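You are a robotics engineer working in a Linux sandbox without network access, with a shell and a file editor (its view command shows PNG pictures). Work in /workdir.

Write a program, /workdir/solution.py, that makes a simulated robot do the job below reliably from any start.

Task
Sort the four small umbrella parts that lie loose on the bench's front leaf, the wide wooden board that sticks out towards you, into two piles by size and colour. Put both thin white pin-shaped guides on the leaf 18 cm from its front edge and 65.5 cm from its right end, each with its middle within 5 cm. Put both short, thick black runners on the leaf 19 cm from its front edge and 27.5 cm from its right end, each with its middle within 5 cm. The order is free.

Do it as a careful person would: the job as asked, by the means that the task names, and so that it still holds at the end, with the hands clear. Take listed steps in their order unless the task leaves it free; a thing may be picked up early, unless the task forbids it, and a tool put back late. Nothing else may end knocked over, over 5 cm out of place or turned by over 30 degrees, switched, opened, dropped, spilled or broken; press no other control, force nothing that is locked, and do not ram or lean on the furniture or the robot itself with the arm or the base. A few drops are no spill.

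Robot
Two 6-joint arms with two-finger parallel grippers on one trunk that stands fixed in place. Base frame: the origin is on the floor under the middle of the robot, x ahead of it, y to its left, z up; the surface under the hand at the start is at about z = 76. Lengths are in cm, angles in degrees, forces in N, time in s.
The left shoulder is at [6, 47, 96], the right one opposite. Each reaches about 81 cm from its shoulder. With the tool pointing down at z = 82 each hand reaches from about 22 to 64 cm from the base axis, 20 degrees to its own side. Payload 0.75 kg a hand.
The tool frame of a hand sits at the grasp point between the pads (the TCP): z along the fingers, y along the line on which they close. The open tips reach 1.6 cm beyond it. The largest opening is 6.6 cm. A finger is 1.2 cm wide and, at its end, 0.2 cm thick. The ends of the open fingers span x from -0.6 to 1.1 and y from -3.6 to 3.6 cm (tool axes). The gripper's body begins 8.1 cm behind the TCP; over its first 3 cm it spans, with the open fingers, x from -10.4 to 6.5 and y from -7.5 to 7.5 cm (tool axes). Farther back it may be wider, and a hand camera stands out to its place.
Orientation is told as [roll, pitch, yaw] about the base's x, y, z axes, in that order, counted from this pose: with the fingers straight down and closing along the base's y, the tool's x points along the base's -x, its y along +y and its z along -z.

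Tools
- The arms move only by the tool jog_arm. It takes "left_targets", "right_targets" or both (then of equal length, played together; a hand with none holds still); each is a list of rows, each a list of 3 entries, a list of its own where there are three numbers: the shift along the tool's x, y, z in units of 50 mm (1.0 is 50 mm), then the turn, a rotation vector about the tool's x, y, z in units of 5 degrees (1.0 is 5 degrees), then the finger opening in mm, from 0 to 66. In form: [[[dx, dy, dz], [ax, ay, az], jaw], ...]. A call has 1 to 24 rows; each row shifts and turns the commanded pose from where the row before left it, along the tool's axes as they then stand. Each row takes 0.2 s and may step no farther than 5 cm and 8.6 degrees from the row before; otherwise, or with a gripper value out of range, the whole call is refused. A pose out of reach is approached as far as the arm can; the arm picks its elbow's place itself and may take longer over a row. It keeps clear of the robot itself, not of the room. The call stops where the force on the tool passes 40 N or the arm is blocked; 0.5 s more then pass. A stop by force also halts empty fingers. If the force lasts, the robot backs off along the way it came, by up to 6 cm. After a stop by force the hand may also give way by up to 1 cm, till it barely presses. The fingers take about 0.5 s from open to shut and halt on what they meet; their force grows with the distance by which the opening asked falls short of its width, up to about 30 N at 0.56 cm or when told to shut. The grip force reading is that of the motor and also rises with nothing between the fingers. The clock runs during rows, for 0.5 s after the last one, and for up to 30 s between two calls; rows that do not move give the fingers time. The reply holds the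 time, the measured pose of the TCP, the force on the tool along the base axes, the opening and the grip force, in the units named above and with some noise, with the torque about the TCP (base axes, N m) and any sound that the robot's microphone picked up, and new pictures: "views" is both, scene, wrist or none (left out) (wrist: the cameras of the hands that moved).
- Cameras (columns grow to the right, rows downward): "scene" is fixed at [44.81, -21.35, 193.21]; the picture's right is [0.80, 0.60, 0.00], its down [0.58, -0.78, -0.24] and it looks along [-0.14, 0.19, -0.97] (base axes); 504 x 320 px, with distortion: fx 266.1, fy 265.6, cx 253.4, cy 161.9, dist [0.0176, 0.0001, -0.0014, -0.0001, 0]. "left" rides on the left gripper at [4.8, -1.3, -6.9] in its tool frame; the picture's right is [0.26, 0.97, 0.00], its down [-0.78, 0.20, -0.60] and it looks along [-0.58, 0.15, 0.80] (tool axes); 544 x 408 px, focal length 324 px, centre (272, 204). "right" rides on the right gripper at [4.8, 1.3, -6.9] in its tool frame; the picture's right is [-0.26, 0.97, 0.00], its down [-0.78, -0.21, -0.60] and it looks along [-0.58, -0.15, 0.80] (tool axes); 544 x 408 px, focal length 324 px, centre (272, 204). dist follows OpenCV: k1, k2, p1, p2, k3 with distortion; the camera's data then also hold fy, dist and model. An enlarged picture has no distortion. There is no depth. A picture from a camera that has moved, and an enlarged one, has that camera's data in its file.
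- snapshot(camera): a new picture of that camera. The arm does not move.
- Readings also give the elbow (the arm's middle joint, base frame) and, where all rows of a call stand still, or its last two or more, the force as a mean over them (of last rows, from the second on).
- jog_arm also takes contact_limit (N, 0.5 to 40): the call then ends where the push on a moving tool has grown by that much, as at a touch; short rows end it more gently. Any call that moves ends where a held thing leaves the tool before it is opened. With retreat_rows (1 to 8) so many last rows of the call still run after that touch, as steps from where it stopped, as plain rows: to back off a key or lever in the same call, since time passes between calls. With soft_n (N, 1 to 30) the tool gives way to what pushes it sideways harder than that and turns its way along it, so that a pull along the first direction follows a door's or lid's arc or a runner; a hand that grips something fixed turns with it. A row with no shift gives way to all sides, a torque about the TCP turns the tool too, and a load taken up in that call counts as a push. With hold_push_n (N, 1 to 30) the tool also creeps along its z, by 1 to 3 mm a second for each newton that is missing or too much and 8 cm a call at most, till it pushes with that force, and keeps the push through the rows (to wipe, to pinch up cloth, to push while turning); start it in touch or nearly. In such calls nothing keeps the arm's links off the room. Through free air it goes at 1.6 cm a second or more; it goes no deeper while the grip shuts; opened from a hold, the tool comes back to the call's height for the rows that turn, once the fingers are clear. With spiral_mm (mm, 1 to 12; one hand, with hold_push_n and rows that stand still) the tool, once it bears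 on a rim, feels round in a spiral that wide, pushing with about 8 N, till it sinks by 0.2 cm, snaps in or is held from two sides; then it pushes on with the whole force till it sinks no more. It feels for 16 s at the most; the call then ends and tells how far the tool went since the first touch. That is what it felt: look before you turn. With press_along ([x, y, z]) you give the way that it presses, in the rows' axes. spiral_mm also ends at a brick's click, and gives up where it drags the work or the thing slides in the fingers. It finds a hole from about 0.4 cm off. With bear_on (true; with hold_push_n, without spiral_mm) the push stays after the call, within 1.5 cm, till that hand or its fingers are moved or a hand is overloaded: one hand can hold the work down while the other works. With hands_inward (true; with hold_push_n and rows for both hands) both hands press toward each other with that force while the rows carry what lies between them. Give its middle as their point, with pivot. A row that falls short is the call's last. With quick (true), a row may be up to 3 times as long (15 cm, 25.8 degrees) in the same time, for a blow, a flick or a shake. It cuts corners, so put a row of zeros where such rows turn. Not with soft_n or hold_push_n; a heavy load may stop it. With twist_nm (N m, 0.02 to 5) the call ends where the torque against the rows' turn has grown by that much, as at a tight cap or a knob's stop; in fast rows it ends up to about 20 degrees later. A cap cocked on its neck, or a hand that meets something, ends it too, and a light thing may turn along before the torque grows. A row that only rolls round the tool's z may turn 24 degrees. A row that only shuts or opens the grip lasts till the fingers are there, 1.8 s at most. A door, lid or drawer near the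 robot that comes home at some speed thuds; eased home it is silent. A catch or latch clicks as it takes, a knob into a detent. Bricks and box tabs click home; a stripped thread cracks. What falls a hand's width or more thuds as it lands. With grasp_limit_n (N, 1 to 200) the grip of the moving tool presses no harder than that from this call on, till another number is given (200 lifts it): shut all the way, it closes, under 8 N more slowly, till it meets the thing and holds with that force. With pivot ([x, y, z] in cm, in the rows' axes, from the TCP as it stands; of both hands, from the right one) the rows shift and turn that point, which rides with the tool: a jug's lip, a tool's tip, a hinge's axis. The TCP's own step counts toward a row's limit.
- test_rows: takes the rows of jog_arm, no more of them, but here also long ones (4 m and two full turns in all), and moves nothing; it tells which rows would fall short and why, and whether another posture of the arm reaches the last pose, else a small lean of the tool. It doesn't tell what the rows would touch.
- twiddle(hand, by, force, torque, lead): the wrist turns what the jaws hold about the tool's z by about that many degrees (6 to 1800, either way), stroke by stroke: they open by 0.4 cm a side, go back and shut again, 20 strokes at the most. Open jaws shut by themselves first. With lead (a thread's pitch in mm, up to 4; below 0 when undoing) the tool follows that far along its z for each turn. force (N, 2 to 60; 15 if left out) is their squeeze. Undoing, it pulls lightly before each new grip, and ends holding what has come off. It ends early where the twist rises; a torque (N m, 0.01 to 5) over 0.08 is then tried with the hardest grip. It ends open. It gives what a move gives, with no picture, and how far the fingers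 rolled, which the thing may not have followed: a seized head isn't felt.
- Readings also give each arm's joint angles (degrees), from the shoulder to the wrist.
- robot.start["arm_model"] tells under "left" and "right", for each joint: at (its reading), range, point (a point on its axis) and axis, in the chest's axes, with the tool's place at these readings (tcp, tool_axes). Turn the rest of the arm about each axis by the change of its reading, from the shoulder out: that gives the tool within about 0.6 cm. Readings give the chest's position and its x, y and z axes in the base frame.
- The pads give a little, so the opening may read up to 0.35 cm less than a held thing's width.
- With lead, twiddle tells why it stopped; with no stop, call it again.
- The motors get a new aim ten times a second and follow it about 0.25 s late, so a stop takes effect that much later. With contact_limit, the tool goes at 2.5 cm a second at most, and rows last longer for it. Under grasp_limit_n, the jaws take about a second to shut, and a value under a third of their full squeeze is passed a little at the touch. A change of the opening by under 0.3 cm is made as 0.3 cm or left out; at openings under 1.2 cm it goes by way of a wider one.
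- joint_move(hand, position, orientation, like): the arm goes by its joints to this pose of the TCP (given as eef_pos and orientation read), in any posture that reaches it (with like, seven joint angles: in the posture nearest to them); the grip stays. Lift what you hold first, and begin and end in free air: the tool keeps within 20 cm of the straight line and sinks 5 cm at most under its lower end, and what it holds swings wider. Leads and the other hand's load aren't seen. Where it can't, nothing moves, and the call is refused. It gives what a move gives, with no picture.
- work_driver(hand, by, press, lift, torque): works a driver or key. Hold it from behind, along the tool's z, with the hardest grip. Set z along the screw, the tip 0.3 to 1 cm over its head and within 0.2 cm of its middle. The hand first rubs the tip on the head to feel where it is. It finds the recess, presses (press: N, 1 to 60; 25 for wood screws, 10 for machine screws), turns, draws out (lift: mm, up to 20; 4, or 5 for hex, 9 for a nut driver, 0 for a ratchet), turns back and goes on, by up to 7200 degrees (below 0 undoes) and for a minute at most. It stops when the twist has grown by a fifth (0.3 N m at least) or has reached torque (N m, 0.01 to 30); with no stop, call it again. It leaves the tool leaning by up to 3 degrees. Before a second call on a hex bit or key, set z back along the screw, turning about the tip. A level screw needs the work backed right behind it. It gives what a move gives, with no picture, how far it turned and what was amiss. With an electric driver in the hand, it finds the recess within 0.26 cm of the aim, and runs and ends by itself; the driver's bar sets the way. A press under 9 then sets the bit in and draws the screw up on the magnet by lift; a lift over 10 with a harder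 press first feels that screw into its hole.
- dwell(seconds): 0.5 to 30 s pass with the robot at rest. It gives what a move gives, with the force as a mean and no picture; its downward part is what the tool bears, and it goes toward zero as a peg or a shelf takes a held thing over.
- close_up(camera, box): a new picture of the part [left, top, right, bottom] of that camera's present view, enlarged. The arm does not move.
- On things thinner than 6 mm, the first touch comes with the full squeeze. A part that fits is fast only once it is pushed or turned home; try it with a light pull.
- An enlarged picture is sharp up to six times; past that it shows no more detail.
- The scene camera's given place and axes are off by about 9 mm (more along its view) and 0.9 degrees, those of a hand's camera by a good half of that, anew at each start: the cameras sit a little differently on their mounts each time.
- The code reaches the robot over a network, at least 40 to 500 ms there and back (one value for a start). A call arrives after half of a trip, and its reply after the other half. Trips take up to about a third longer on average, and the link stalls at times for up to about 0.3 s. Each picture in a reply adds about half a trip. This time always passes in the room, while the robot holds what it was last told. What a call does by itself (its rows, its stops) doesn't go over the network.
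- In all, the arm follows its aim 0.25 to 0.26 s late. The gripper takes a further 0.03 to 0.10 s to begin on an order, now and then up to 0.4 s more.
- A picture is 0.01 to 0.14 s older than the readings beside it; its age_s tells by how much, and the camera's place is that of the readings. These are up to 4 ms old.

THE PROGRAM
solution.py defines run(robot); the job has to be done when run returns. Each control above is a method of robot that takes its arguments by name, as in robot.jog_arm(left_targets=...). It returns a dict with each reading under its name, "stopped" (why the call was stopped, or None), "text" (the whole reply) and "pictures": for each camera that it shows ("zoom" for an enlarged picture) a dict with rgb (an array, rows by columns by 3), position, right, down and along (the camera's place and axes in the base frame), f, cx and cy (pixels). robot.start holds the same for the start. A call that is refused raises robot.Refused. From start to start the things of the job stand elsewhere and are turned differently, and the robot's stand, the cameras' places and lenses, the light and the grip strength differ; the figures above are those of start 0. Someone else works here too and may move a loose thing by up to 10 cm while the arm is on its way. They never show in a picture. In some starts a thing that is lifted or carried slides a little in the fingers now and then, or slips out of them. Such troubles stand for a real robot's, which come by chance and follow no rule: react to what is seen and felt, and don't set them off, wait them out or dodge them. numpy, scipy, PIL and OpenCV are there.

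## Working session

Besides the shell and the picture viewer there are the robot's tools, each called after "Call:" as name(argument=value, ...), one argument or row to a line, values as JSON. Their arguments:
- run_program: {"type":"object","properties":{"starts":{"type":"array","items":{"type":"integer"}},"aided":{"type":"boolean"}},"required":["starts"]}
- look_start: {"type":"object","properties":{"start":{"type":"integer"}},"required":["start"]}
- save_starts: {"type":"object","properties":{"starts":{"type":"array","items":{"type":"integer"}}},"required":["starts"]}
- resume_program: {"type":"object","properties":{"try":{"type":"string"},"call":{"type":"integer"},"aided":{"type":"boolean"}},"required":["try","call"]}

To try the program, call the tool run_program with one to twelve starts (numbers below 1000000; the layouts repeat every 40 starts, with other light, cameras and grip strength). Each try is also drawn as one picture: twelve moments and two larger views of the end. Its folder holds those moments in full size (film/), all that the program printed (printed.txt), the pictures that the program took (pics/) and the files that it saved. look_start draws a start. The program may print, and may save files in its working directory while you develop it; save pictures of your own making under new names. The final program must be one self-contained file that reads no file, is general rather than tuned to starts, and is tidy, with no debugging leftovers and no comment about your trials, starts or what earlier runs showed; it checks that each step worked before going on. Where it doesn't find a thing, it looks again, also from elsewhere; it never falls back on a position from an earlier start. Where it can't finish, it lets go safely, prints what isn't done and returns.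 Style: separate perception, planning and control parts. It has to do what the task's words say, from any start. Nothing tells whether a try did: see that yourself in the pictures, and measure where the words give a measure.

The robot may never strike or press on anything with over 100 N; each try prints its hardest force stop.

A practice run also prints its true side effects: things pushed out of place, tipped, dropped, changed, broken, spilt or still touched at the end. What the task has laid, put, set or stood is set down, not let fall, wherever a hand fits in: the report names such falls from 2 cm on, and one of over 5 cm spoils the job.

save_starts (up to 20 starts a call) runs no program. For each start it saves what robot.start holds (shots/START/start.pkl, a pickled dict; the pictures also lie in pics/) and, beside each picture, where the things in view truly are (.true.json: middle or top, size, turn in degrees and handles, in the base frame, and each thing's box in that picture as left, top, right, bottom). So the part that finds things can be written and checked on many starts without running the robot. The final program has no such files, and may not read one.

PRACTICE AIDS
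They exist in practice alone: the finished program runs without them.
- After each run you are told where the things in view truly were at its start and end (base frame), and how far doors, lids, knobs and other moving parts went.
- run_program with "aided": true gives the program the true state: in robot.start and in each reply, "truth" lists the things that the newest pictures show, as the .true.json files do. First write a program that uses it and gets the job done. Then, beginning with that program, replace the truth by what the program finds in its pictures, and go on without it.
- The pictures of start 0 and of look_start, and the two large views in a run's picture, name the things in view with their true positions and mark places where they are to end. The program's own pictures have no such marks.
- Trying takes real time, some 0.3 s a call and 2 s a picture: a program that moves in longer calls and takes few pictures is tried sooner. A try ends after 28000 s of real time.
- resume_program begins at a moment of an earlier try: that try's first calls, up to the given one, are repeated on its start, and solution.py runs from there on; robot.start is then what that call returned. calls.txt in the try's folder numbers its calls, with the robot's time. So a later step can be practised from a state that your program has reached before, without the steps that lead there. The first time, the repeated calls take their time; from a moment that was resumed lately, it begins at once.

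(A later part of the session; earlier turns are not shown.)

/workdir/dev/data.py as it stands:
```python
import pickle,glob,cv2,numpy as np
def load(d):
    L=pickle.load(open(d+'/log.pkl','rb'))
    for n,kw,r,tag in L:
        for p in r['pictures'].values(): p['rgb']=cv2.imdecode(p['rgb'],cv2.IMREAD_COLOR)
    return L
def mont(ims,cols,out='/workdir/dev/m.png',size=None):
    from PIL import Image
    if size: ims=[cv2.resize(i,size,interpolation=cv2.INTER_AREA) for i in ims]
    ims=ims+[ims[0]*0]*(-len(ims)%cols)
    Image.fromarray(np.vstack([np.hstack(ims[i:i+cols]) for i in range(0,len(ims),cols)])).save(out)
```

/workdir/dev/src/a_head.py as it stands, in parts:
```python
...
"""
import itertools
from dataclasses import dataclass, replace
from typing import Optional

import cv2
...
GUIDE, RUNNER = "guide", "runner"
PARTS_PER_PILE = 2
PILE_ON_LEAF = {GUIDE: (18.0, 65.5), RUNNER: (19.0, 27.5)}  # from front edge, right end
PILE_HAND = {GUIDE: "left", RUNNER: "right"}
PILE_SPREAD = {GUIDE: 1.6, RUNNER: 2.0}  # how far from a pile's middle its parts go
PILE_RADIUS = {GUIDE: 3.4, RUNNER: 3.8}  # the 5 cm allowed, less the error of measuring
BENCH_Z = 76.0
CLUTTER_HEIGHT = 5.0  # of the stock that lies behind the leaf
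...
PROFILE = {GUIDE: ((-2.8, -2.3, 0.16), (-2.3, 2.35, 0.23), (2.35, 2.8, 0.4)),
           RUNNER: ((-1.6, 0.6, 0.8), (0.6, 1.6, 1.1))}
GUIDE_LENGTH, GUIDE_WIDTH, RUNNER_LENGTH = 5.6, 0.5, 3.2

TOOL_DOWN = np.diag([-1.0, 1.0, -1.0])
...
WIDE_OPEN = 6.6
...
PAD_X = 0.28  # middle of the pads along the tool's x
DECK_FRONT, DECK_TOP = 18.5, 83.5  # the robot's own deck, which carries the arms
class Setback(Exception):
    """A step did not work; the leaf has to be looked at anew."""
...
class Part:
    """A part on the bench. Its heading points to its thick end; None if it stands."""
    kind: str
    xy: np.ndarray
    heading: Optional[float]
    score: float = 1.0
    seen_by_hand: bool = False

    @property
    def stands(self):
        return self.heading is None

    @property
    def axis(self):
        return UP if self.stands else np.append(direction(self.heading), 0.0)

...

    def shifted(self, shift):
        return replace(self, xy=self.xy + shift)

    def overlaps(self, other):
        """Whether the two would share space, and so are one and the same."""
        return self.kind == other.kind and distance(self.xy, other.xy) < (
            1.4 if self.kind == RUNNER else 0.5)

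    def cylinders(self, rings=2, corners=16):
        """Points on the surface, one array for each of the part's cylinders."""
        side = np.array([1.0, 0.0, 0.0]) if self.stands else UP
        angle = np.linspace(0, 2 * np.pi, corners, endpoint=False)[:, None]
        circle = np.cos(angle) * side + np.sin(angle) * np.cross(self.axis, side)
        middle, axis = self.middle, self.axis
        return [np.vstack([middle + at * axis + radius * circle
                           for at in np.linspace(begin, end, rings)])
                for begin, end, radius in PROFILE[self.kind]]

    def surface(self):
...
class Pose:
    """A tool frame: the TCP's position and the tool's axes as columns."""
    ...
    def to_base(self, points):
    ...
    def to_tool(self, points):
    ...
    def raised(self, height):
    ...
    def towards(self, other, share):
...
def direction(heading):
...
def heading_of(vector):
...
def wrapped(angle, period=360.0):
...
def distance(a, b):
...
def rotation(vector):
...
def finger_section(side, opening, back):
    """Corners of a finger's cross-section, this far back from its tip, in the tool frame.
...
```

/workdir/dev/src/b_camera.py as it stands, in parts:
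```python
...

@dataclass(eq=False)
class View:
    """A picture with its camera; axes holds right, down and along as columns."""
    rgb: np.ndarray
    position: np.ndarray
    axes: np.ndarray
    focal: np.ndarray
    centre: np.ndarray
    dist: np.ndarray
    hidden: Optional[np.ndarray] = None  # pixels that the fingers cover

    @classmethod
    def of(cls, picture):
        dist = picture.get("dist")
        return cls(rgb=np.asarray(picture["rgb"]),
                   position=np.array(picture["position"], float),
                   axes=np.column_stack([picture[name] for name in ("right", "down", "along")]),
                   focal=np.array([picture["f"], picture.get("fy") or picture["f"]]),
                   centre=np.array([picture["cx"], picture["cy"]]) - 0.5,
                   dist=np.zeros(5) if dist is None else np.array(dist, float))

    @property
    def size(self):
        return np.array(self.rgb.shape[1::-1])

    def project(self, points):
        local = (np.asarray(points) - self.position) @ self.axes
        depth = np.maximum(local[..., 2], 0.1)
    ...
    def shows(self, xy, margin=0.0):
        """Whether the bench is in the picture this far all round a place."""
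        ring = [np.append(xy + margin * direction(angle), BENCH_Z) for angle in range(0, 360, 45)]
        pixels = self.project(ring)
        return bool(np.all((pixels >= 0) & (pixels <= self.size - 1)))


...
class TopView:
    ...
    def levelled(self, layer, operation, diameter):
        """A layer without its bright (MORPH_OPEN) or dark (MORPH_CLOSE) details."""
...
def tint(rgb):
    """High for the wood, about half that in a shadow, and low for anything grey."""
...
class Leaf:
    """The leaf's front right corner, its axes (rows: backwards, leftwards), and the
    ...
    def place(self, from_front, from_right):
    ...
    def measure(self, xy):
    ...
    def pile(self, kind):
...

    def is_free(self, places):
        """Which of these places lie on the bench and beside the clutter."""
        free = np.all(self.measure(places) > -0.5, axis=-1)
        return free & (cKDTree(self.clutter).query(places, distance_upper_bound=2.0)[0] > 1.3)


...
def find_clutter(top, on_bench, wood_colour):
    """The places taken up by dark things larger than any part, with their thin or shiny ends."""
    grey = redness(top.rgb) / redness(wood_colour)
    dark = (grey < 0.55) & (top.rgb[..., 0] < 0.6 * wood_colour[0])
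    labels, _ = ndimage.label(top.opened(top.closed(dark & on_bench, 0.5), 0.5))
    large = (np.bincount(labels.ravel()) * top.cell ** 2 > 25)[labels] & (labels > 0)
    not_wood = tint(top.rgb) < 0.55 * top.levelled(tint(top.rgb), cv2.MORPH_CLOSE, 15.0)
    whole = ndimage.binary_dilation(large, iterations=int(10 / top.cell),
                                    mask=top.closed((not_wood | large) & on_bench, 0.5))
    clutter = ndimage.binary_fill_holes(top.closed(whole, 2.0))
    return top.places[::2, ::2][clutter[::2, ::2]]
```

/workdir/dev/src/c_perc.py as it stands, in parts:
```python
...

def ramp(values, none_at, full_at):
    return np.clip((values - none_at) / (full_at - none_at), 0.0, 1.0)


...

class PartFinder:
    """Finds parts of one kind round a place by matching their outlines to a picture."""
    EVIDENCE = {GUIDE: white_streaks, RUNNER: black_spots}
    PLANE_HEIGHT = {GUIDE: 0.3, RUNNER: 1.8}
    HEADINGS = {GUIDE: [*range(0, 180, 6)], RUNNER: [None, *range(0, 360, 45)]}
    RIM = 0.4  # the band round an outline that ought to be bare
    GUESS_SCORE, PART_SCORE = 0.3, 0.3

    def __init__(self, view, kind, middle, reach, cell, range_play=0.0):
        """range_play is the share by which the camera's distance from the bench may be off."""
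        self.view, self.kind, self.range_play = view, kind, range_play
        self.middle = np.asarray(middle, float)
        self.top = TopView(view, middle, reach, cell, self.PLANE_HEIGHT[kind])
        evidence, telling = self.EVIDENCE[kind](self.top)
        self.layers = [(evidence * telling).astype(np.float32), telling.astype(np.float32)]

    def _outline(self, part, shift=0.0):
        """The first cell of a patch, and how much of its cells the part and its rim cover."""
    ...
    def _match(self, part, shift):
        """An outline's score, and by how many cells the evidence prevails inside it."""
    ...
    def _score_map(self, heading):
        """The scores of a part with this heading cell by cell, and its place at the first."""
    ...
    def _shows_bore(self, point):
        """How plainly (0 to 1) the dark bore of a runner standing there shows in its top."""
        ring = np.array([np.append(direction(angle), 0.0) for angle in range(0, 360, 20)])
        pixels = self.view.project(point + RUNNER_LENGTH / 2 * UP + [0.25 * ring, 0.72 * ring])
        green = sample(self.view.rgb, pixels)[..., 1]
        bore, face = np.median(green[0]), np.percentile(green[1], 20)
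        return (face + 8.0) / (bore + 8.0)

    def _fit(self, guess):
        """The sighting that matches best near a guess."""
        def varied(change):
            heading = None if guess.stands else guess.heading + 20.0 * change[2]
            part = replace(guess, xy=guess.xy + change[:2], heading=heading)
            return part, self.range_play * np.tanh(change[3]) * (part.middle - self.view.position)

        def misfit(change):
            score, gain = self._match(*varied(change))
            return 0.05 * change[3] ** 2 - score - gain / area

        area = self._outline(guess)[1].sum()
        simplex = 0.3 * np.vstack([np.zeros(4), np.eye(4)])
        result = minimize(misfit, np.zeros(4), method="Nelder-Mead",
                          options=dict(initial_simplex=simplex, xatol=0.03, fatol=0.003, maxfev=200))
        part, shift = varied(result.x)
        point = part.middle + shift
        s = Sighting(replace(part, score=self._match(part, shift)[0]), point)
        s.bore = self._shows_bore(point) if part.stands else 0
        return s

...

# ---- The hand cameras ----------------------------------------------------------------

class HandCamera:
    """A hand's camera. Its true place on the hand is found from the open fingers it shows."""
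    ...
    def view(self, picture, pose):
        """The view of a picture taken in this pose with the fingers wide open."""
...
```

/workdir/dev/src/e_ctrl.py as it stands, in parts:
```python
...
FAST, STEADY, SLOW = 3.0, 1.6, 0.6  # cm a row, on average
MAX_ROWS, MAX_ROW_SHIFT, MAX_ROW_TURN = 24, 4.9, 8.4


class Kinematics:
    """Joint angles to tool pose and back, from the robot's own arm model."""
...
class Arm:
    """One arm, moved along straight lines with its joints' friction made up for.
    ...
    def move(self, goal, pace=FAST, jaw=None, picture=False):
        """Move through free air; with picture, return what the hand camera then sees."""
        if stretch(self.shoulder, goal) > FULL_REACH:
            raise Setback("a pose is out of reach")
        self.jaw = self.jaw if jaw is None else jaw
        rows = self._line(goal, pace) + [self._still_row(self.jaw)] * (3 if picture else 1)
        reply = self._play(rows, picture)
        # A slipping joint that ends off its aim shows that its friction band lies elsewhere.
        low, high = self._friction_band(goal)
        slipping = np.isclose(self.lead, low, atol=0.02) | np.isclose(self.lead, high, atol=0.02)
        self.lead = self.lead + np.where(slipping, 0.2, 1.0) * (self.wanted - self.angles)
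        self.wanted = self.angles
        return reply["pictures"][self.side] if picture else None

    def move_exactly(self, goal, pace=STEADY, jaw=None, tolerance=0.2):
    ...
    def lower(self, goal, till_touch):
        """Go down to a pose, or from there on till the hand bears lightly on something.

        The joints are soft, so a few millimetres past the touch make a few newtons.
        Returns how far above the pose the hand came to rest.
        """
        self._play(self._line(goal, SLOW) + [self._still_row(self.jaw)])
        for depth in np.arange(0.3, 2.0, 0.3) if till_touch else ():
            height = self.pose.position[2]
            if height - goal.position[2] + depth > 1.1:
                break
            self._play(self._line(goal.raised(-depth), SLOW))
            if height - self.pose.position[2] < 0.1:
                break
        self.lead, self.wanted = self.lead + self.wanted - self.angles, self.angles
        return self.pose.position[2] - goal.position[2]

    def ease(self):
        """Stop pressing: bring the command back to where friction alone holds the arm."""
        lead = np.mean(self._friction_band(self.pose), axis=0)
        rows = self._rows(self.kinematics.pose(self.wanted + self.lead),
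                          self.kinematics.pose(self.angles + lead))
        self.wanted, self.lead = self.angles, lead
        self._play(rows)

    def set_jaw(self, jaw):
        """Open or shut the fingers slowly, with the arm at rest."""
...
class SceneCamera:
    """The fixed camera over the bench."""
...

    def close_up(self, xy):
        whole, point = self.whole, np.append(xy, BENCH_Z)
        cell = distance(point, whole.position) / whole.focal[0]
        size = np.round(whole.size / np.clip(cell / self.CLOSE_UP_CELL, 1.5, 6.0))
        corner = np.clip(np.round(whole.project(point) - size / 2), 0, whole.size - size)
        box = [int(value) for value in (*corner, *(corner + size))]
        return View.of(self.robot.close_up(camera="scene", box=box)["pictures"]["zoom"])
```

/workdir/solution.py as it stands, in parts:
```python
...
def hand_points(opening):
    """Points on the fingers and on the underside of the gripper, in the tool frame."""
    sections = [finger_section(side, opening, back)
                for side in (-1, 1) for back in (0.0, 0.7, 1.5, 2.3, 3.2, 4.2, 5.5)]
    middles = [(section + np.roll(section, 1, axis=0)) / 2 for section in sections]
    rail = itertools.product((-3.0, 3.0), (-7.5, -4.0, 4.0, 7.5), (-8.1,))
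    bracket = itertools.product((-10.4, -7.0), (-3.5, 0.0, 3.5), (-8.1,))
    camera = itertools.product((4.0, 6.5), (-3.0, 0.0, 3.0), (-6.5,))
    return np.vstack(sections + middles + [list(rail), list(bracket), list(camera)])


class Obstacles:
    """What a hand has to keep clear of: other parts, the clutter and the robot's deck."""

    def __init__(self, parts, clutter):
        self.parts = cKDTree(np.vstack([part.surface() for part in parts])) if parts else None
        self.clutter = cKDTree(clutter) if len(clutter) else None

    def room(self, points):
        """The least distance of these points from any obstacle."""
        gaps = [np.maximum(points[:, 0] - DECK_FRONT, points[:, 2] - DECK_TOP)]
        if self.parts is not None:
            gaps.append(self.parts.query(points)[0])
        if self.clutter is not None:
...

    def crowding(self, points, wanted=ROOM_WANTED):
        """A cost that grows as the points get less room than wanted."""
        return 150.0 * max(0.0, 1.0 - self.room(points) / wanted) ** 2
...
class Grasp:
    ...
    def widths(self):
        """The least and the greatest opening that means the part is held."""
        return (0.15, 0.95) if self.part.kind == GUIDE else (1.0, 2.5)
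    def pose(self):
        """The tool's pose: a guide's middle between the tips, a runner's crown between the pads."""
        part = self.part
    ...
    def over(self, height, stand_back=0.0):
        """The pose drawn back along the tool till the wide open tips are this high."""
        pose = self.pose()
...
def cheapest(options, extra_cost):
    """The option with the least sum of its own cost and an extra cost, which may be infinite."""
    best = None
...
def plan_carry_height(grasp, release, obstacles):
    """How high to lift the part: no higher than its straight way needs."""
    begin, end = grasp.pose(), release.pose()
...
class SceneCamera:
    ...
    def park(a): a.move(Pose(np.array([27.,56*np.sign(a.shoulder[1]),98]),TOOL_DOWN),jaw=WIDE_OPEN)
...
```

View /workdir/dev/m.png

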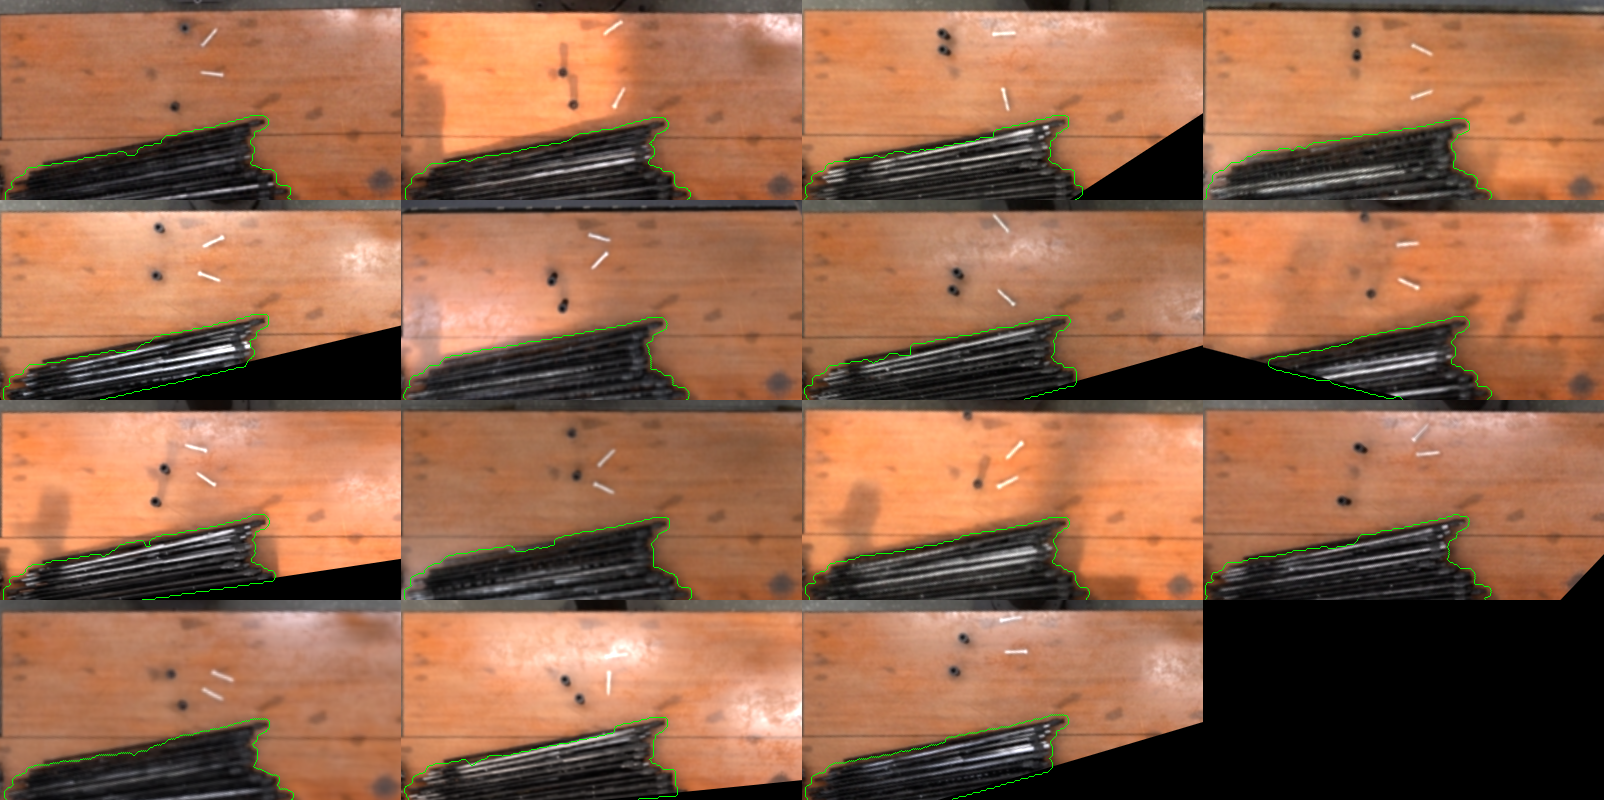

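```bash
cd /workdir/dev && cp -r src src_v1 && python - <<'E'
p='/workdir/dev/src/b_camera.py'; s=open(p).read()
s=s.replace('''    not_wood = tint(top.rgb) < 0.55 * top.levelled(tint(top.rgb), cv2.MORPH_CLOSE, 15.0)
''','''    ground_tint = top.levelled(tint(top.rgb), cv2.MORPH_CLOSE, 10.0)
    not_wood = tint(top.rgb) < 0.55 * np.maximum(ground_tint, 0.85 * tint(wood_colour))
''')
s=s.replace('''        return bool(np.all((pixels >= 0) & (pixels <= self.size - 1)))
''','''        if not np.all((pixels >= 0) & (pixels <= self.size - 1)):
            return False
        return self.hidden is None or not self.hidden[tuple(pixels.astype(int).T[::-1])].any()
''')
s=s.replace('''    def is_free(self''','''    def shifted(self, shift):
        return Leaf(self.corner + shift, self.axes, self.clutter + shift)

    def is_free(self''')
open(p,'w').write(s)

p='/workdir/dev/src/a_head.py'; s=open(p).read()
s=s.replace("    seen_by_hand: bool = False\n","")
a=s.index('    def overlaps'); b=s.index('    def cylinders')
s=s[:a]+'''    def resembles(self, other, within):
        """Whether the other may be this same part, seen no more than so far off."""
        askew = self.kind == GUIDE and abs(wrapped(self.heading - other.heading, 180.0)) > 25.0 \\
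            if self.kind == other.kind else True
        return not askew and distance(self.xy, other.xy) < within

'''+s[b:]
a=s.index('        askew = '); b=s.index('    def cylinders')
s=s[:a]+'''        if self.kind != other.kind or distance(self.xy, other.xy) > within:
            return False
        return self.kind == RUNNER or abs(wrapped(self.heading - other.heading, 180.0)) < 25.0

'''+s[b:]
s=s.replace("GUIDE_LENGTH, GUIDE_WIDTH, RUNNER_LENGTH = 5.6, 0.5, 3.2","RUNNER_LENGTH = 3.2")
s=s.replace("import itertools\nfrom dataclasses import dataclass, replace\n","import itertools\nfrom dataclasses import dataclass, replace\nfrom functools import lru_cache\n")
open(p,'w').write(s)

p='/workdir/dev/src/c_perc.py'; s=open(p).read()
a=s.index('@dataclass(eq=False)\nclass Sighting'); b=s.index('class PartFinder')
s=s[:a]+s[b:]
s=s.replace("    GUESS_SCORE, PART_SCORE = 0.3, 0.3\n","")
s=s.replace('''def ramp(values''','''GUESS_SCORE, LIKELY_SCORE, SURE_SCORE = 0.33, 0.55, 0.72  # of an outline's match, 0 to 1


def ramp(values''')
s=s.replace("        return (face + 8.0) / (bore + 8.0)\n","        return ramp((face + 8.0) / (bore + 8.0), 1.4, 2.2)\n")
a=s.index('        point = part.middle + shift\n'); b=s.index('# ---- The hand cameras')
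s=s[:a]+'''        bonus = 0.1 * self._shows_bore(part.middle + shift) if part.stands else 0.0
        return replace(part, score=float(self._match(part, shift)[0] + bonus)), shift

    def _cells(self, part, shift):
        """The cells that a part covers."""
        first, inside, _ = self._outline(part, shift)
        move = np.float32([[1, 0, first[1]], [0, 1, first[0]]])
        return cv2.dilate(cv2.warpAffine(inside, move, self.top.shown.shape[::-1]), None) > 0

    def find(self, where, most=5):
        """The likely parts at the places for which where() is true."""
        headings = self.HEADINGS[self.kind]
        maps = [self._score_map(heading) for heading in headings]
        peaks = np.max([scores for scores, _ in maps], axis=0)
        peaks[peaks > GUESS_SCORE] *= where(self.top.places[peaks > GUESS_SCORE])
        parts = []
        for _ in range(most):
            cell = np.unravel_index(np.argmax(peaks), peaks.shape)
            if peaks[cell] <= GUESS_SCORE:
                break
            guesses = [Part(self.kind, first + self.top.cell * np.array(cell), heading, scores[cell])
                       for heading, (scores, first) in zip(headings, maps)]
            lying = plainest_first(guess for guess in guesses if not guess.stands)[0]
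            guesses = [lying, replace(lying, heading=lying.heading + 180.0),
                       *(guess for guess in guesses if guess.stands)]
            part, shift = max(map(self._fit, guesses), key=lambda fit: fit[0].score)
            covered = self._cells(part, shift)
            peaks[covered | (np.linalg.norm(self.top.places - self.top.places[cell], axis=-1) < 0.7)] = 0
            if part.score >= LIKELY_SCORE and where(part.xy):
                parts.append(part)
                self.layers = [layer * ~covered for layer in self.layers]
        return parts


def plainest_first(parts):
    return sorted(parts, key=lambda part: -part.score)


def parts_from_above(view, middle, leaf):
    """The parts that lie wholly within a close-up of the scene camera."""
    finders = [PartFinder(view, kind, middle, reach=23.0, cell=0.1) for kind in PROFILE]
    return [part for finder in finders for part in finder.find(leaf.is_free)
            if view.shows(part.xy, margin=3.0)]


def parts_from_hand(view, middle, reach):
    """The parts that a hand camera shows within this reach of a place."""
    finders = [PartFinder(view, kind, middle, reach + 6.0, cell=0.07, range_play=0.3)
               for kind in PROFILE]
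    return [part for finder in finders
            for part in finder.find(lambda places: np.linalg.norm(places - middle, axis=-1) < reach)]


def recognise(target, expected, seen, within):
    """Which of the parts seen is the target, or None.

    It is the one whose shift also lays the other expected parts best over those seen.
    """
    def misfit(candidate):
        shift = candidate.xy - target.xy
        gaps = [min([2.5] + [distance(part.xy, other.xy + shift)
                             for other in expected if other.kind == part.kind])
                for part in seen if part.score >= SURE_SCORE]
        return sum(gaps) + np.linalg.norm(shift) / within - 5.0 * min(candidate.score, 0.8)

    return min((part for part in seen if part.resembles(target, within)), key=misfit, default=None)


'''+s[b:]
s=s.replace('"""The sighting that matches best near a guess."""','"""The part that matches best near a guess, and its shift along the line of sight."""')
s+='''@dataclass(eq=False)
class Sighting:
    """Where a part seemed to be, and where the camera and the TCP then were."""
    part: Part
    eye: np.ndarray
    tcp: np.ndarray


def triangulate(sightings):
    """The part where the lines of sight meet, once the hand's unknown tilt is allowed for."""
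    part = sightings[-1].part
    tilt_error, sight_error = 3.0, 0.4

    def misfit(unknown):
        middle, tilt = np.append(unknown[:2], part.middle[2]), unknown[2:]
        misses = [tilt / tilt_error]
        for sighting in sightings:
            if sighting.part.stands == part.stands:
                seen = sighting.part.middle - sighting.eye
                due = sighting.tcp + (middle - sighting.tcp) @ rotation(tilt) - sighting.eye
                misses.append(np.degrees(np.cross(seen, due) / (seen @ due)) / sight_error)
        return np.concatenate(misses)

    return replace(part, xy=least_squares(misfit, np.append(part.xy, np.zeros(3))).x[:2])


'''
open(p,'w').write(s)
E
cat > src/d_plan.py <<'E'
# ======================================================================================
# Planning
# ======================================================================================

WRIST_TO_TCP = 20.0
EASY_REACH, HARD_REACH, FULL_REACH = 53.0, 58.3, 59.7  # from the shoulder to the wrist
MAX_WRIST_TURN = 115.0  # from the line shoulder to hand
ROOM_WANTED = 1.5  # between the hand and other things
PASSING_HEIGHT = RUNNER_LENGTH + 1.1  # clears a standing runner
CARRY_HEIGHT = 2.5
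RELAY_COST = 50.0  # of having the other hand bring a part nearer first
STYLES = ((0, 0), (0, 0), (-16, -30), (8, 30), (-24, 0))  # preferred pitch and turn, try by try


@dataclass(eq=False)
class Layout:
    """The leaf and the parts found on it."""
    leaf: Leaf
    parts: list

    def shifted(self, shift):
        return Layout(self.leaf.shifted(shift), [part.shifted(shift) for part in self.parts])

    def including(self, parts, same_within):
        """The layout with the plainest of the old and the newly seen parts."""
        fresh = [part for part in parts
                 if not any(part.resembles(old, same_within) and old.score >= part.score
                            for old in self.parts)]
        kept = [old for old in self.parts if not any(old.resembles(part, same_within) for part in fresh)]
        ranked = [plainest_first(part for part in kept + fresh if part.kind == kind) for kind in PROFILE]
        return Layout(self.leaf, [part for parts in ranked for part in parts[:PARTS_PER_PILE]])

    def missing(self, score=SURE_SCORE):
        """The kinds of which too few parts have been seen this plainly."""
        kinds = [part.kind for part in self.parts if part.score >= score]
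        return [kind for kind in PROFILE if kinds.count(kind) < PARTS_PER_PILE]

    def way_left(self, part):
        return distance(part.xy, self.leaf.pile(part.kind))

    def misplaced(self):
        """The parts still to be moved: the tall ones first, and of each kind the nearer one."""
        parts = [part for part in self.parts if self.way_left(part) > PILE_RADIUS[part.kind]]
        return sorted(parts, key=lambda part: (part.score < SURE_SCORE, part.kind == GUIDE,
                                               self.way_left(part)))


def places_to_search(leaf, hints):
    """The hints and then places all over the leaf, those between the piles first."""
    grid = [leaf.place(from_front, from_right)
            for from_front, from_right in itertools.product(range(1, 36, 3), range(2, 126, 3))]
    between = (leaf.pile(GUIDE) + leaf.pile(RUNNER)) / 2
    return [*hints, *sorted(grid, key=lambda place: distance(place, between))]


@lru_cache(maxsize=None)
def hand_points(opening):
    """Points on the fingers and on the underside of the gripper, in the tool frame."""
    sections = [finger_section(side, opening, back)
                for side in (-1, 1) for back in (0.0, 0.7, 1.5, 2.3, 3.2, 4.2, 5.5)]
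    middles = [(section + np.roll(section, 1, axis=0)) / 2 for section in sections]
    rail = itertools.product((-3.0, 3.0), (-7.5, -4.0, 4.0, 7.5), (-8.1,))
    bracket = itertools.product((-10.4, -7.0), (-3.5, 0.0, 3.5), (-8.1,))
    camera = itertools.product((4.0, 6.5), (-3.0, 0.0, 3.0), (-6.5,))
    return np.vstack(sections + middles + [list(rail), list(bracket), list(camera)])


class Obstacles:
    """What a hand has to keep clear of: other parts, the clutter and the robot's deck."""

    def __init__(self, parts, clutter):
        self.parts = cKDTree(np.vstack([np.empty((0, 3))] + [part.surface() for part in parts]))
        self.clutter = cKDTree(clutter)

    def room(self, points):
        """The least distance of these points from any obstacle."""
        beside_clutter = self.clutter.query(points[:, :2], distance_upper_bound=10.0)[0]
        gaps = [self.parts.query(points)[0],
                np.maximum(beside_clutter, points[:, 2] - BENCH_Z - CLUTTER_HEIGHT),
                np.maximum(points[:, 0] - DECK_FRONT, points[:, 2] - DECK_TOP)]
        return float(np.min(gaps))

    def crowding(self, points, wanted=ROOM_WANTED):
        """A cost that grows as the points get less room than wanted."""
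        return 150.0 * max(0.0, 1.0 - self.room(points) / wanted) ** 2


@dataclass(eq=False)
class Grasp:
    """A way to hold a part. The tool is pitched about the line on which the fingers close,
    rolled across that line and then turned about the vertical."""
    part: Part
    roll: float
    pitch: float
    yaw: float
    cost: float = 0.0

    @property
    def opening(self):
        return 2.4 if self.part.kind == GUIDE else 4.0

    @property
    def widths(self):
        """The least and the greatest opening that means the part is held."""
        return (0.15, 0.95) if self.part.kind == GUIDE else (1.0, 2.5)

    def pose(self):
        """The tool's pose: a guide's middle between the tips, a runner's crown between the pads."""
        part = self.part
        if part.kind == GUIDE:
            along_part, along_tool = 0.0, 1.25
        else:
            along_part, along_tool = (1.0, 0.3) if part.stands else (0.8, 0.7)
        lean = Rotation.from_euler("yxz", [self.pitch, self.roll, self.yaw], degrees=True)
        axes = lean.as_matrix() @ TOOL_DOWN
        return Pose(part.middle + along_part * part.axis - axes @ [PAD_X, 0.0, along_tool], axes)

    def over(self, height, stand_back=0.0):
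        """The pose drawn back along the tool till the wide open tips are this high."""
        pose = self.pose()
        lowest = pose.to_base(hand_points(WIDE_OPEN))[:, 2].min()
        back = (BENCH_Z + height - lowest) / -pose.axes[2, 2]
        sideways = np.append(-stand_back * direction(self.yaw), 0.0)
        return Pose(pose.to_base([0.0, 0.0, -back]) + sideways, pose.axes)

    def far_look(self):
        return self.over(12.0, stand_back=4.0)

    def near_look(self):
        return self.over(PASSING_HEIGHT + 0.3, stand_back=0.0 if self.part.stands else 1.5)

    def entry(self):
        return self.over(PASSING_HEIGHT)


def stretch(shoulder, pose):
    return distance(pose.to_base([0.0, 0.0, -WRIST_TO_TCP]), shoulder)


def strain(shoulder, pose):
    """A cost for stretching the arm, whose friction then reads as a large force."""
    reach = stretch(shoulder, pose)
    return np.inf if reach > HARD_REACH else 1.2 * max(0.0, reach - EASY_REACH) ** 2


def body_clears_bench(pose):
    points = hand_points(0.0)
    return pose.to_base(points[points[:, 2] < -6])[:, 2].min() > BENCH_Z + 2.2


def cheapest(options, extra_cost):
    """The option with the least sum of its own cost and an extra cost, which may be infinite."""
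    best = None
    for option in sorted(options, key=lambda option: option.cost):
        if best is not None and option.cost >= best.cost:
            break
        total = option.cost + extra_cost(option)
        if total < (np.inf if best is None else best.cost):
            best = replace(option, cost=total)
    return best


def plan_grasp(shoulder, part, goal, obstacles, style=STYLES[0], like=None):
    """The most upright grasp that has room and is in reach, also at the goal; or None.

    Far parts need a leaning tool; a lying part may also be taken a little askew, as the
    fingers turn it into line. With like, grasps close to that one are preferred.
    """
    outward = heading_of(part.xy - shoulder[:2])
    if part.stands:
        yaws = [(outward + turn, 0.0) for turn in range(-110, 111, 10)]
        rolls = (0,)
    else:
        skews = (0, -12, 12, -24, 24) if part.kind == GUIDE else (0, -12, 12)
        yaws = [(part.heading + flip + skew, skew) for flip in (0, 180) for skew in skews]
        rolls = range(-24, 25, 4)
    options = []
    for (yaw, skew), pitch, roll in itertools.product(yaws, range(-44, 29, 4), rolls):
        yaw, lean = outward + wrapped(yaw - outward), pitch - style[0]
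        cost = (0.4 * abs(lean) + 0.02 * lean ** 2 + abs(roll) + 0.1 * roll ** 2
                + 0.9 * abs(skew) + 0.06 * abs(yaw - 0.6 * outward - style[1]))
        if like is not None:
            cost += 0.4 * distance([roll, pitch, yaw], [like.roll, like.pitch, like.yaw])
        if abs(yaw - outward) <= MAX_WRIST_TURN + (0.0 if like is None else 10.0):
            options.append(Grasp(part, roll, pitch, yaw, cost))

    def extra_cost(grasp):
        pose = grasp.pose()
        cost = strain(shoulder, pose)
        if cost == np.inf or not body_clears_bench(pose):
            return np.inf
        release = Grasp(replace(part, xy=goal), 0.0, grasp.pitch, heading_of(goal - shoulder[:2]))
        return (max(cost, strain(shoulder, grasp.far_look()), strain(shoulder, release.pose()))
                + obstacles.crowding(pose.to_base(hand_points(grasp.opening))))

    return cheapest(options, extra_cost)


@dataclass(eq=False)
class Errand:
    """A hand's task: to take a part of the layout to within a radius of a place on the leaf.

    With a spread, the part goes that far beyond the place, so that the next one fits
    beside it on the near side.
    """
    side: str
    index: int
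    place: tuple
    radius: float = 2.7
    spread: float = 0.0
    room: float = ROOM_WANTED


def plan_errand(shoulders, layout, part):
    """The errand that brings a part to its pile, or nearer to the hand that can; or None."""
    index, leaf = layout.parts.index(part), layout.leaf
    obstacles = Obstacles([other for other in layout.parts if other is not part], leaf.clutter)
    first = sum(other.kind == part.kind for other in layout.misplaced()) > 1
    between_arms = (9.0, leaf.measure(np.mean(list(shoulders.values()), axis=0)[:2])[1])
    options = []
    for side in shoulders:
        options.append((0.0 if side == PILE_HAND[part.kind] else RELAY_COST,
                        Errand(side, index, PILE_ON_LEAF[part.kind], spread=first * PILE_SPREAD[part.kind])))
        if side != PILE_HAND[part.kind] and distance(part.xy, leaf.place(*between_arms)) > 7.0:
            options.append((RELAY_COST, Errand(side, index, between_arms, radius=5.0, room=3.0)))
    costs = []
    for cost, errand in options:
        grasp = plan_grasp(shoulders[errand.side], part, leaf.place(*errand.place), obstacles)
        costs.append(np.inf if grasp is None else cost + grasp.cost)
    return options[np.argmin(costs)][1] if min(costs) < np.inf else None


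def plan_release(shoulder, grasp, middle, errand, obstacles):
    """How to set the held part down near the middle of an errand's place, or None."""
    outward = heading_of(middle - shoulder[:2])
    onward = heading_of(middle - grasp.part.xy)
    steps = np.linspace(-errand.radius, errand.radius, 13)
    shifts = [np.array(shift) for shift in itertools.product(steps, steps)
              if np.hypot(*shift) <= errand.radius]
    options = []
    for turn in range(-180, 181, 15):
        yaw = grasp.yaw + turn
        if abs(yaw - outward) > MAX_WRIST_TURN:
            continue
        part, wish = grasp.part, errand.spread * direction(onward)
        if not part.stands:
            part = replace(part, heading=yaw + 180.0 * round((part.heading - grasp.yaw) / 180))
        if part.kind == GUIDE:
            wish = errand.spread * direction(onward + wrapped(yaw + 90 - onward, 180.0))
        options += [Grasp(replace(part, xy=middle + shift), 0.0, grasp.pitch, yaw,
                          cost=8.0 * distance(shift, wish) + 0.03 * abs(turn)
                          + 0.04 * abs(yaw - outward))
                    for shift in shifts]

    def extra_cost(release):
        pose = release.pose()
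        points = np.vstack([pose.to_base(hand_points(release.opening)), release.part.surface()])
        return strain(shoulder, pose) + obstacles.crowding(points, errand.room)

    return cheapest(options, extra_cost)


def plan_carry_height(grasp, release, obstacles):
    """How high to lift the part: no higher than its straight way needs."""
    begin, end = grasp.pose(), release.pose()
    points = np.vstack([hand_points(grasp.widths[1]), begin.to_tool(grasp.part.surface())])
    way = [begin.towards(end, share).raised(CARRY_HEIGHT) for share in np.linspace(0, 1, 30)]
    rooms = [obstacles.room(pose.to_base(points)) for pose in way]
    enough = min(ROOM_WANTED, rooms[0] - 0.1, rooms[-1] - 0.1)
    return CARRY_HEIGHT if min(rooms) >= max(enough, 0.8) else PASSING_HEIGHT


def plan_lookout(shoulder, place):
    """A pose from which the hand camera looks at a place, or None if none is in easy reach."""
    for pitch in (0, -15, -30):
        pose = Grasp(Part(RUNNER, place, None), 0, pitch, heading_of(place - shoulder[:2])).far_look()
        if 25.0 < stretch(shoulder, pose) < EASY_REACH + 2.0:
            return pose
    return None


def parking_pose(shoulder, aside=0.0):
    """A pose beside the work, out of the scene camera's way."""
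    outward = np.sign(shoulder[1]) * (23.0 + aside)
    return Pose(np.append(shoulder[:2] + 23.0 * direction(outward), BENCH_Z + 22.0), TOOL_DOWN)


E
cat > t.py <<'E'
from lib import *
L=load('../runs/007_start7')
class R: start=L[0][2]
for s in('left','right'):
    a=Arm(R,s); print(a.shoulder, parking_pose(a.shoulder).position, R.start['arm_model'][s]['range'], np.array(R.start['arm_model'][s]['point'])[:3])
E
python t.py
```

```text
[ 6.01 47.01 96.  ] [27.18 56.   98.  ] [[-175.0, 175.0], [-104.0, 70.0], [0.0, 0.0], [2.0, 178.0], [-175.0, 175.0], [-105.0, 126.0], [-175.0, 175.0]] [[ 6.  47.  -4.8]
 [ 6.  47.   0. ]
 [ 6.  47.   0. ]]
[  5.99 -46.99  96.  ] [ 27.16 -55.98  98.  ] [[-175.0, 175.0], [-104.0, 70.0], [0.0, 0.0], [2.0, 178.0], [-175.0, 175.0], [-105.0, 126.0], [-175.0, 175.0]] [[  6.   -47.    -4.81]
 [  6.   -47.     0.  ]
 [  6.   -47.     0.  ]]
```

```bash
cd /workdir/dev && python - <<'E'
p='/workdir/dev/src/d_plan.py'; s=open(p).read()
s=s.replace("ROOM_WANTED = 1.5 ","MAX_TURN = 155.0  # in one move, so that the shorter way round is the right one\nROOM_WANTED = 1.5 ")
s=s.replace("        if abs(yaw - outward) <= MAX_WRIST_TURN + (0.0 if like is None else 10.0):","        slack = 0.0 if like is None else 10.0\n        if abs(yaw - outward) <= MAX_WRIST_TURN + slack and abs(yaw) <= MAX_TURN + slack:")
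s=s.replace("        if abs(yaw - outward) > MAX_WRIST_TURN:\n","        if abs(yaw - outward) > MAX_WRIST_TURN or max(abs(turn), abs(yaw)) > MAX_TURN:\n")
s=s.replace('''        pose = release.pose()
        points''','''        pose = release.pose()
        if any(stretch(shoulder, begin.towards(pose, share)) > HARD_REACH for share in (0.3, 0.6)):
            return np.inf
        points''')
s=s.replace('''    outward = heading_of(middle - shoulder[:2])
''','''    begin = grasp.pose()
    outward = heading_of(middle - shoulder[:2])
''')
s=s.replace('''    def far_look(self):''','''    def touching(self, opening):
        """The pose, raised where a fingertip would otherwise be below the bench."""
        pose = self.pose()
        return pose.raised(max(0.0, BENCH_Z - pose.to_base(hand_points(opening))[:, 2].min()))

    def far_look(self):''')
s=s.replace('''    def missing(self''','''    def strangers(self, parts, within):
        """Those of the plainly seen parts that the layout doesn't have there."""
        return [part for part in parts if part.score >= SURE_SCORE
                and not any(part.resembles(own, within) for own in self.parts)]

    def missing(self''')
open(p,'w').write(s)
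E
cat > src/f_job.py <<'E'
class Hand:
    """An arm with its camera: looks, picks up, sets down and gets out of the way."""

    def __init__(self, robot, side):
        self.arm = Arm(robot, side)
        self.camera = HandCamera(robot.start["pictures"][side], self.arm.pose)
        self.grasp = None

    def holds(self):
        return self.grasp is not None and self.grasp.widths[0] < self.arm.opening < self.grasp.widths[1]

    def _check_hold(self, when):
        if not self.holds():
            raise Setback(f"the {self.grasp.part.kind} is not between the fingers {when}")

    def look(self, pose, pace=FAST):
        picture = self.arm.move(pose, pace, jaw=WIDE_OPEN, picture=True)
        return self.camera.view(picture, self.arm.pose)

    def pick_up(self, grasp):
        """Take hold of the part; returns how far above the planned pose the hand is."""
        arm, lies = self.arm, not grasp.part.stands
        arm.move_exactly(grasp.entry(), jaw=grasp.opening)
        if arm.lower(grasp.touching(grasp.opening), till_touch=lies) > EARLY_TOUCH:
            raise Setback(f"the fingers met something above the {grasp.part.kind}")
        if abs(grasp.roll) > 6:
            # A rolled hand's lower fingertip leaves the bench as it closes.
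            arm.set_jaw(grasp.widths[1] + 0.3)
            arm.lower(arm.pose, till_touch=True)
        self.grasp = grasp
        arm.set_jaw(0.0)
        self._check_hold("after closing")
        return arm.pose.position[2] - grasp.pose().position[2]

    def carry(self, pose, height):
        """Lift the part and bring it this high over a pose."""
        self.arm.move(self.arm.pose.raised(height), STEADY)
        self._check_hold("after lifting")
        self.arm.move_exactly(pose.raised(height))
        self._check_hold("after carrying")

    def set_down(self, pose, height):
        """Lower the part till it bears on the bench, and let go."""
        arm = self.arm
        if arm.lower(pose, till_touch=True) > EARLY_TOUCH + 0.5:
            back = direction(heading_of(self.grasp.part.xy - pose.position[:2]))
            arm.move(pose.raised(height), STEADY)
            arm.move(Pose(pose.position + np.append(5.0 * back, height), pose.axes), STEADY)
            raise Setback("something lies where the part was to go")
        self._let_go()

    def _let_go(self):
        self.arm.set_jaw(self.grasp.opening)
        self.grasp = None

    def withdraw(self, aside=0.0):
        """Put down what is still held, rise clear of the parts and park."""
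        arm, parked = self.arm, parking_pose(self.arm.shoulder, aside)
        if self.grasp is not None and arm.opening > self.grasp.widths[0]:
            height = arm.pose.position[2] - self.grasp.pose().position[2]
            arm.lower(arm.pose.raised(-height), till_touch=True)
            self._let_go()
        self.grasp = None
        if arm.pose.position[2] < TRAVEL_Z - 1.0:
            inward = direction(heading_of(arm.shoulder - arm.pose.position))
            clear = np.append(arm.pose.position[:2] + 1.5 * inward, TRAVEL_Z)
            arm.move(Pose(clear, arm.pose.axes), STEADY)
        if distance(arm.pose.position, parked.position) > 2.0:
            arm.move(parked, jaw=WIDE_OPEN)


# ======================================================================================
# The job, round by round
# ======================================================================================

MAX_ROUNDS = 24
PARKING_PLACES = (0.0, 25.0, -20.0, 0.0)  # how far aside the arms wait, look by look


class Job:
    """Surveys the leaf and moves one part a round, till a survey shows all in place."""

    def __init__(self, robot):
        self.hands = {side: Hand(robot, side) for side in ("left", "right")}
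        self.shoulders = {side: hand.arm.shoulder for side, hand in self.hands.items()}
        self.scene = SceneCamera(robot)
        self.leaf = self.layout = None  # as the scene camera sees them
        self.offset = np.zeros(2)  # from there to where the arms find things
        self.offset_known = False
        self.hints = []  # where parts are likely to be

    def clear_hands(self, aside=0.0):
        for hand in self.hands.values():
            hand.withdraw(aside)

    def find_leaf(self):
        for aside in PARKING_PLACES:
            self.clear_hands(aside)
            leaf = find_leaf(self.scene.look())
            if leaf is not None:
                return leaf
        raise Setback("the leaf's edges were not found")

    def survey(self):
        """Look over the leaf from above till all parts have been seen."""
        layout, views = Layout(self.leaf, []), []
        for place in places_to_search(self.leaf, self.hints):
            if not layout.missing():
                break
            if self.scene.whole.shows(place, 4.5) and not any(view.shows(place, 4.5) for view in views):
                view, middle = self.scene.close_up(place)
                views.append(view)
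                layout = layout.including(parts_from_above(view, middle, self.leaf), same_within=0.8)
        return layout

    def search_by_hand(self, layout):
        """Look with the hand cameras for the parts that don't show from above."""
        views = []
        for place in np.array(places_to_search(self.leaf, self.hints)) + self.offset:
            if not layout.missing():
                break
            side, other = ("left", "right") if place[1] > 0 else ("right", "left")
            pose = plan_lookout(self.shoulders[side], place)
            if pose is None or any(distance(place, middle) < 9.0 and view.shows(place, 1.0)
                                   for view, middle in views):
                continue
            self.hands[other].withdraw()
            view = self.hands[side].look(pose)
            views.append((view, place))
            parts = [part.shifted(-self.offset) for part in parts_from_hand(view, place, reach=11.0)]
            parts = [part for part in layout.sure().strangers(parts, within=2.5)
                     if part.kind in layout.missing() and self.leaf.is_free(part.xy)]
            layout = layout.including(parts, same_within=2.5)
        self.clear_hands()
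        return layout

    def approach(self, errand, style, wary):
        """Bring a hand over its part, looking twice on the way; returns grasp and obstacles.

        If wary, any sign that things have moved since the survey is a setback.
        """
        hand, layout = self.hands[errand.side], self.layout.shifted(self.offset)
        expected = layout.parts[errand.index]

        def plan(part, layout, strangers, like):
            others = [other for index, other in enumerate(layout.parts) if index != errand.index]
            obstacles = Obstacles(others + strangers, layout.leaf.clutter)
            goal = layout.leaf.place(*errand.place)
            grasp = plan_grasp(hand.arm.shoulder, part, goal, obstacles, style, like)
            if grasp is None:
                raise Setback(f"the {part.kind} is out of the {errand.side} hand's reach")
            return grasp, obstacles

        grasp, obstacles = plan(expected, layout, [], None)
        sightings, within = [], 3.5 if self.offset_known else 7.0
        for lookout, pace in ((Grasp.far_look, FAST), (Grasp.near_look, STEADY)):
            view = hand.look(lookout(grasp), pace)
            seen = parts_from_hand(view, grasp.part.xy, reach=within + 5.0)
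            found = recognise(grasp.part, layout.parts, seen, within)
            if found is None:
                raise Setback(f"the {expected.kind} is not where it was seen")
            sightings.append(Sighting(found, view.position, hand.arm.pose.position))
            part, within = triangulate(sightings), 2.5
            shift = part.xy - expected.xy
            layout = self.layout.shifted(self.offset + shift)
            strangers = layout.strangers([other.shifted(part.xy - found.xy) for other in seen], 2.0)
            if wary and (strangers or self.offset_known and np.linalg.norm(shift) > 2.0 and len(sightings) > 1):
                raise Setback("things are not where they were seen")
            grasp, obstacles = plan(part, layout, strangers, grasp)
        self.offset, self.offset_known = self.offset + shift, True
        return grasp, obstacles

    def run_errand(self, errand, style, wary):
        hand = self.hands[errand.side]
        grasp, obstacles = self.approach(errand, style, wary)
        middle = self.leaf.place(*errand.place) + self.offset
        release = plan_release(hand.arm.shoulder, grasp, middle, errand, obstacles)
        if release is None:
            raise Setback(f"the place for the {grasp.part.kind} is out of reach")
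        height = plan_carry_height(grasp, release, obstacles)
        pose = release.pose().raised(hand.pick_up(grasp))
        hand.carry(pose, height)
        hand.set_down(pose, height)
        self.hints[errand.index] = release.part.xy - self.offset
        hand.arm.move(release.entry(), SLOW)

    def play_round(self, setbacks):
        """Survey the leaf and move one part; False if there is none left to move."""
        self.clear_hands()
        self.leaf = self.leaf or self.find_leaf()
        before, self.layout = self.layout, self.survey()
        if self.layout.missing() and not self.layout.sure().misplaced():
            self.layout = self.search_by_hand(self.layout)
        self.hints = [part.xy for part in self.layout.parts] + self.hints * bool(self.layout.missing())
        changed = before is None or bool(before.strangers(self.layout.parts, within=0.8))
        if not changed:
            self.offset, self.offset_known = np.zeros(2), False
        errands = [plan_errand(self.shoulders, self.layout.shifted(self.offset), index)
                   for index in self.layout.misplaced()]
        errands = [errand for errand in errands if errand is not None]
        if errands:
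            style = STYLES[setbacks % len(STYLES)]
            self.run_errand(errands[setbacks // len(STYLES) % len(errands)], style, wary=changed)
        return bool(errands)

    def work(self):
        setbacks = 0
        for _ in range(MAX_ROUNDS):
            try:
                if not self.play_round(setbacks):
                    return
                setbacks = 0
            except Setback as setback:
                setbacks += 1
                print(f"Looking again: {setback}.")
        self.give_up()

    def give_up(self):
        for _ in range(3):
            try:
                self.clear_hands()
                self.layout = self.leaf and self.survey()
                return
            except Setback as setback:
                print(f"While letting go: {setback}.")

    def report(self):
        if self.layout is None:
            print("Not done: the leaf was not found, so no part has been sorted.")
            return
        for index, part in enumerate(self.layout.parts):
            state = "Not done" if index in self.layout.misplaced() else "Done"
            print(f"{state}: a {part.kind} is {self.layout.way_left(part):.1f} cm from its place.")
        for kind in self.layout.missing(LIKELY_SCORE):
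            print(f"Not done: not every {kind} was found.")


def run(robot):
    job = Job(robot)
    job.work()
    job.report()
E
python - <<'E'
p='/workdir/dev/src/d_plan.py'; s=open(p).read()
a=s.index('    def misplaced'); b=s.index('def places_to_search')
s=s[:a]+'''    def misplaced(self):
        """Indices of the parts still to be moved: tall ones first, of each kind the nearer one."""
        order = sorted(self.parts, key=lambda part: (part.score < SURE_SCORE, part.kind == GUIDE,
                                                     self.way_left(part)))
        return [self.parts.index(part) for part in order if self.way_left(part) > PILE_RADIUS[part.kind]]

    def obstacles(self, index, more=()):
        """What is in the way of a hand that moves this part."""
        return Obstacles([*self.parts[:index], *self.parts[index + 1:], *more], self.leaf.clutter)


'''+s[b:]
s=s.replace('''    def strangers(self''','''    def sure(self):
        return Layout(self.leaf, [part for part in self.parts if part.score >= SURE_SCORE])

    def strangers(self''')
s=s.replace("def plan_errand(shoulders, layout, part):","def plan_errand(shoulders, layout, index):")
a=s.index('    index, leaf = layout.parts.index'); b=s.index('    between_arms =')
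s=s[:a]+'''    part, leaf, obstacles = layout.parts[index], layout.leaf, layout.obstacles(index)
    first = sum(layout.parts[other].kind == part.kind for other in layout.misplaced()) > 1
'''+s[b:]
open(p,'w').write(s)
p='/workdir/dev/src/f_job.py'; s=open(p).read()
s=s.replace('''            others = [other for index, other in enumerate(layout.parts) if index != errand.index]
            obstacles = Obstacles(others + strangers, layout.leaf.clutter)
''','''            obstacles = layout.obstacles(errand.index, strangers)
''')
open(p,'w').write(s)
p='/workdir/dev/src/e_ctrl.py'; s=open(p).read()
s=s.replace("MAX_ROWS, MAX_ROW_SHIFT, MAX_ROW_TURN = 24, 4.9, 8.4\n","MAX_ROWS, MAX_ROW_SHIFT, MAX_ROW_TURN = 24, 4.9, 8.4\nTRAVEL_Z = BENCH_Z + 12.0\nEARLY_TOUCH = 1.3  # a hand that comes to rest this much too high is not on the bench\n")
s=s.replace('''        self.lead, self.wanted = self.lead + self.wanted - self.angles, self.angles
        return self.pose''','''        self._ease()
        return self.pose''').replace("def ease(self)","def _ease(self)")
s=s.replace('''    def close_up(self, xy):
''','''    def close_up(self, xy):
        """An enlarged view of a place, and the place in the middle of that view."""
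''')
s=s.replace('''        return View.of(self.robot.close_up(camera="scene", box=box)["pictures"]["zoom"])
''','''        view = View.of(self.robot.close_up(camera="scene", box=box)["pictures"]["zoom"])
        ray = view.axes @ np.append((view.size / 2 - view.centre) / view.focal, 1.0)
        return view, (view.position + ray * (BENCH_Z - view.position[2]) / ray[2])[:2]
''')
open(p,'w').write(s)
E
cat > debug.py <<'E'


# ---- development only: short trace ----
_pu=Hand.pick_up
def _pick(self,g):
    z=_pu(self,g); print(' ',g.part.kind[0],self.arm.side[0],g.part.xy.round(1),'rpy %d %d %d c%.0f s%.2f z%.1f w%.2f'%(g.roll,g.pitch,g.yaw,g.cost,g.part.score,z,self.arm.opening)); return z
Hand.pick_up=_pick
SNAP=False
_sj=Arm.set_jaw
def _set(self,j):
    if j==0 and SNAP: self.robot.snapshot(camera=self.side)
    _sj(self,j)
Arm.set_jaw=_set
E
cat > build.sh <<'E'
#!/bin/bash
cd /workdir/dev; cat src/a_head.py src/b_camera.py src/c_perc.py src/d_plan.py src/e_ctrl.py src/f_job.py "$@" > ../solution.py; python -m py_compile ../solution.py && wc -l ../solution.py
E
chmod +x build.sh; echo "SNAP=True" > snap.py; ./build.sh debug.py snap.py logwrap.py; python -m pyflakes ../solution.py 2>&1 | head; python -c "
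from scipy.spatial import cKDTree; import numpy as np
print(cKDTree(np.empty((0,3))).query(np.zeros((2,3))), cKDTree(np.ones((2,2))).query(np.zeros((0,2))))"
```

```text
1389 ../solution.py
python3.13: No module named pyflakes
(array([inf, inf]), array([0, 0])) (array([], dtype=float64), array([], dtype=int64))
```

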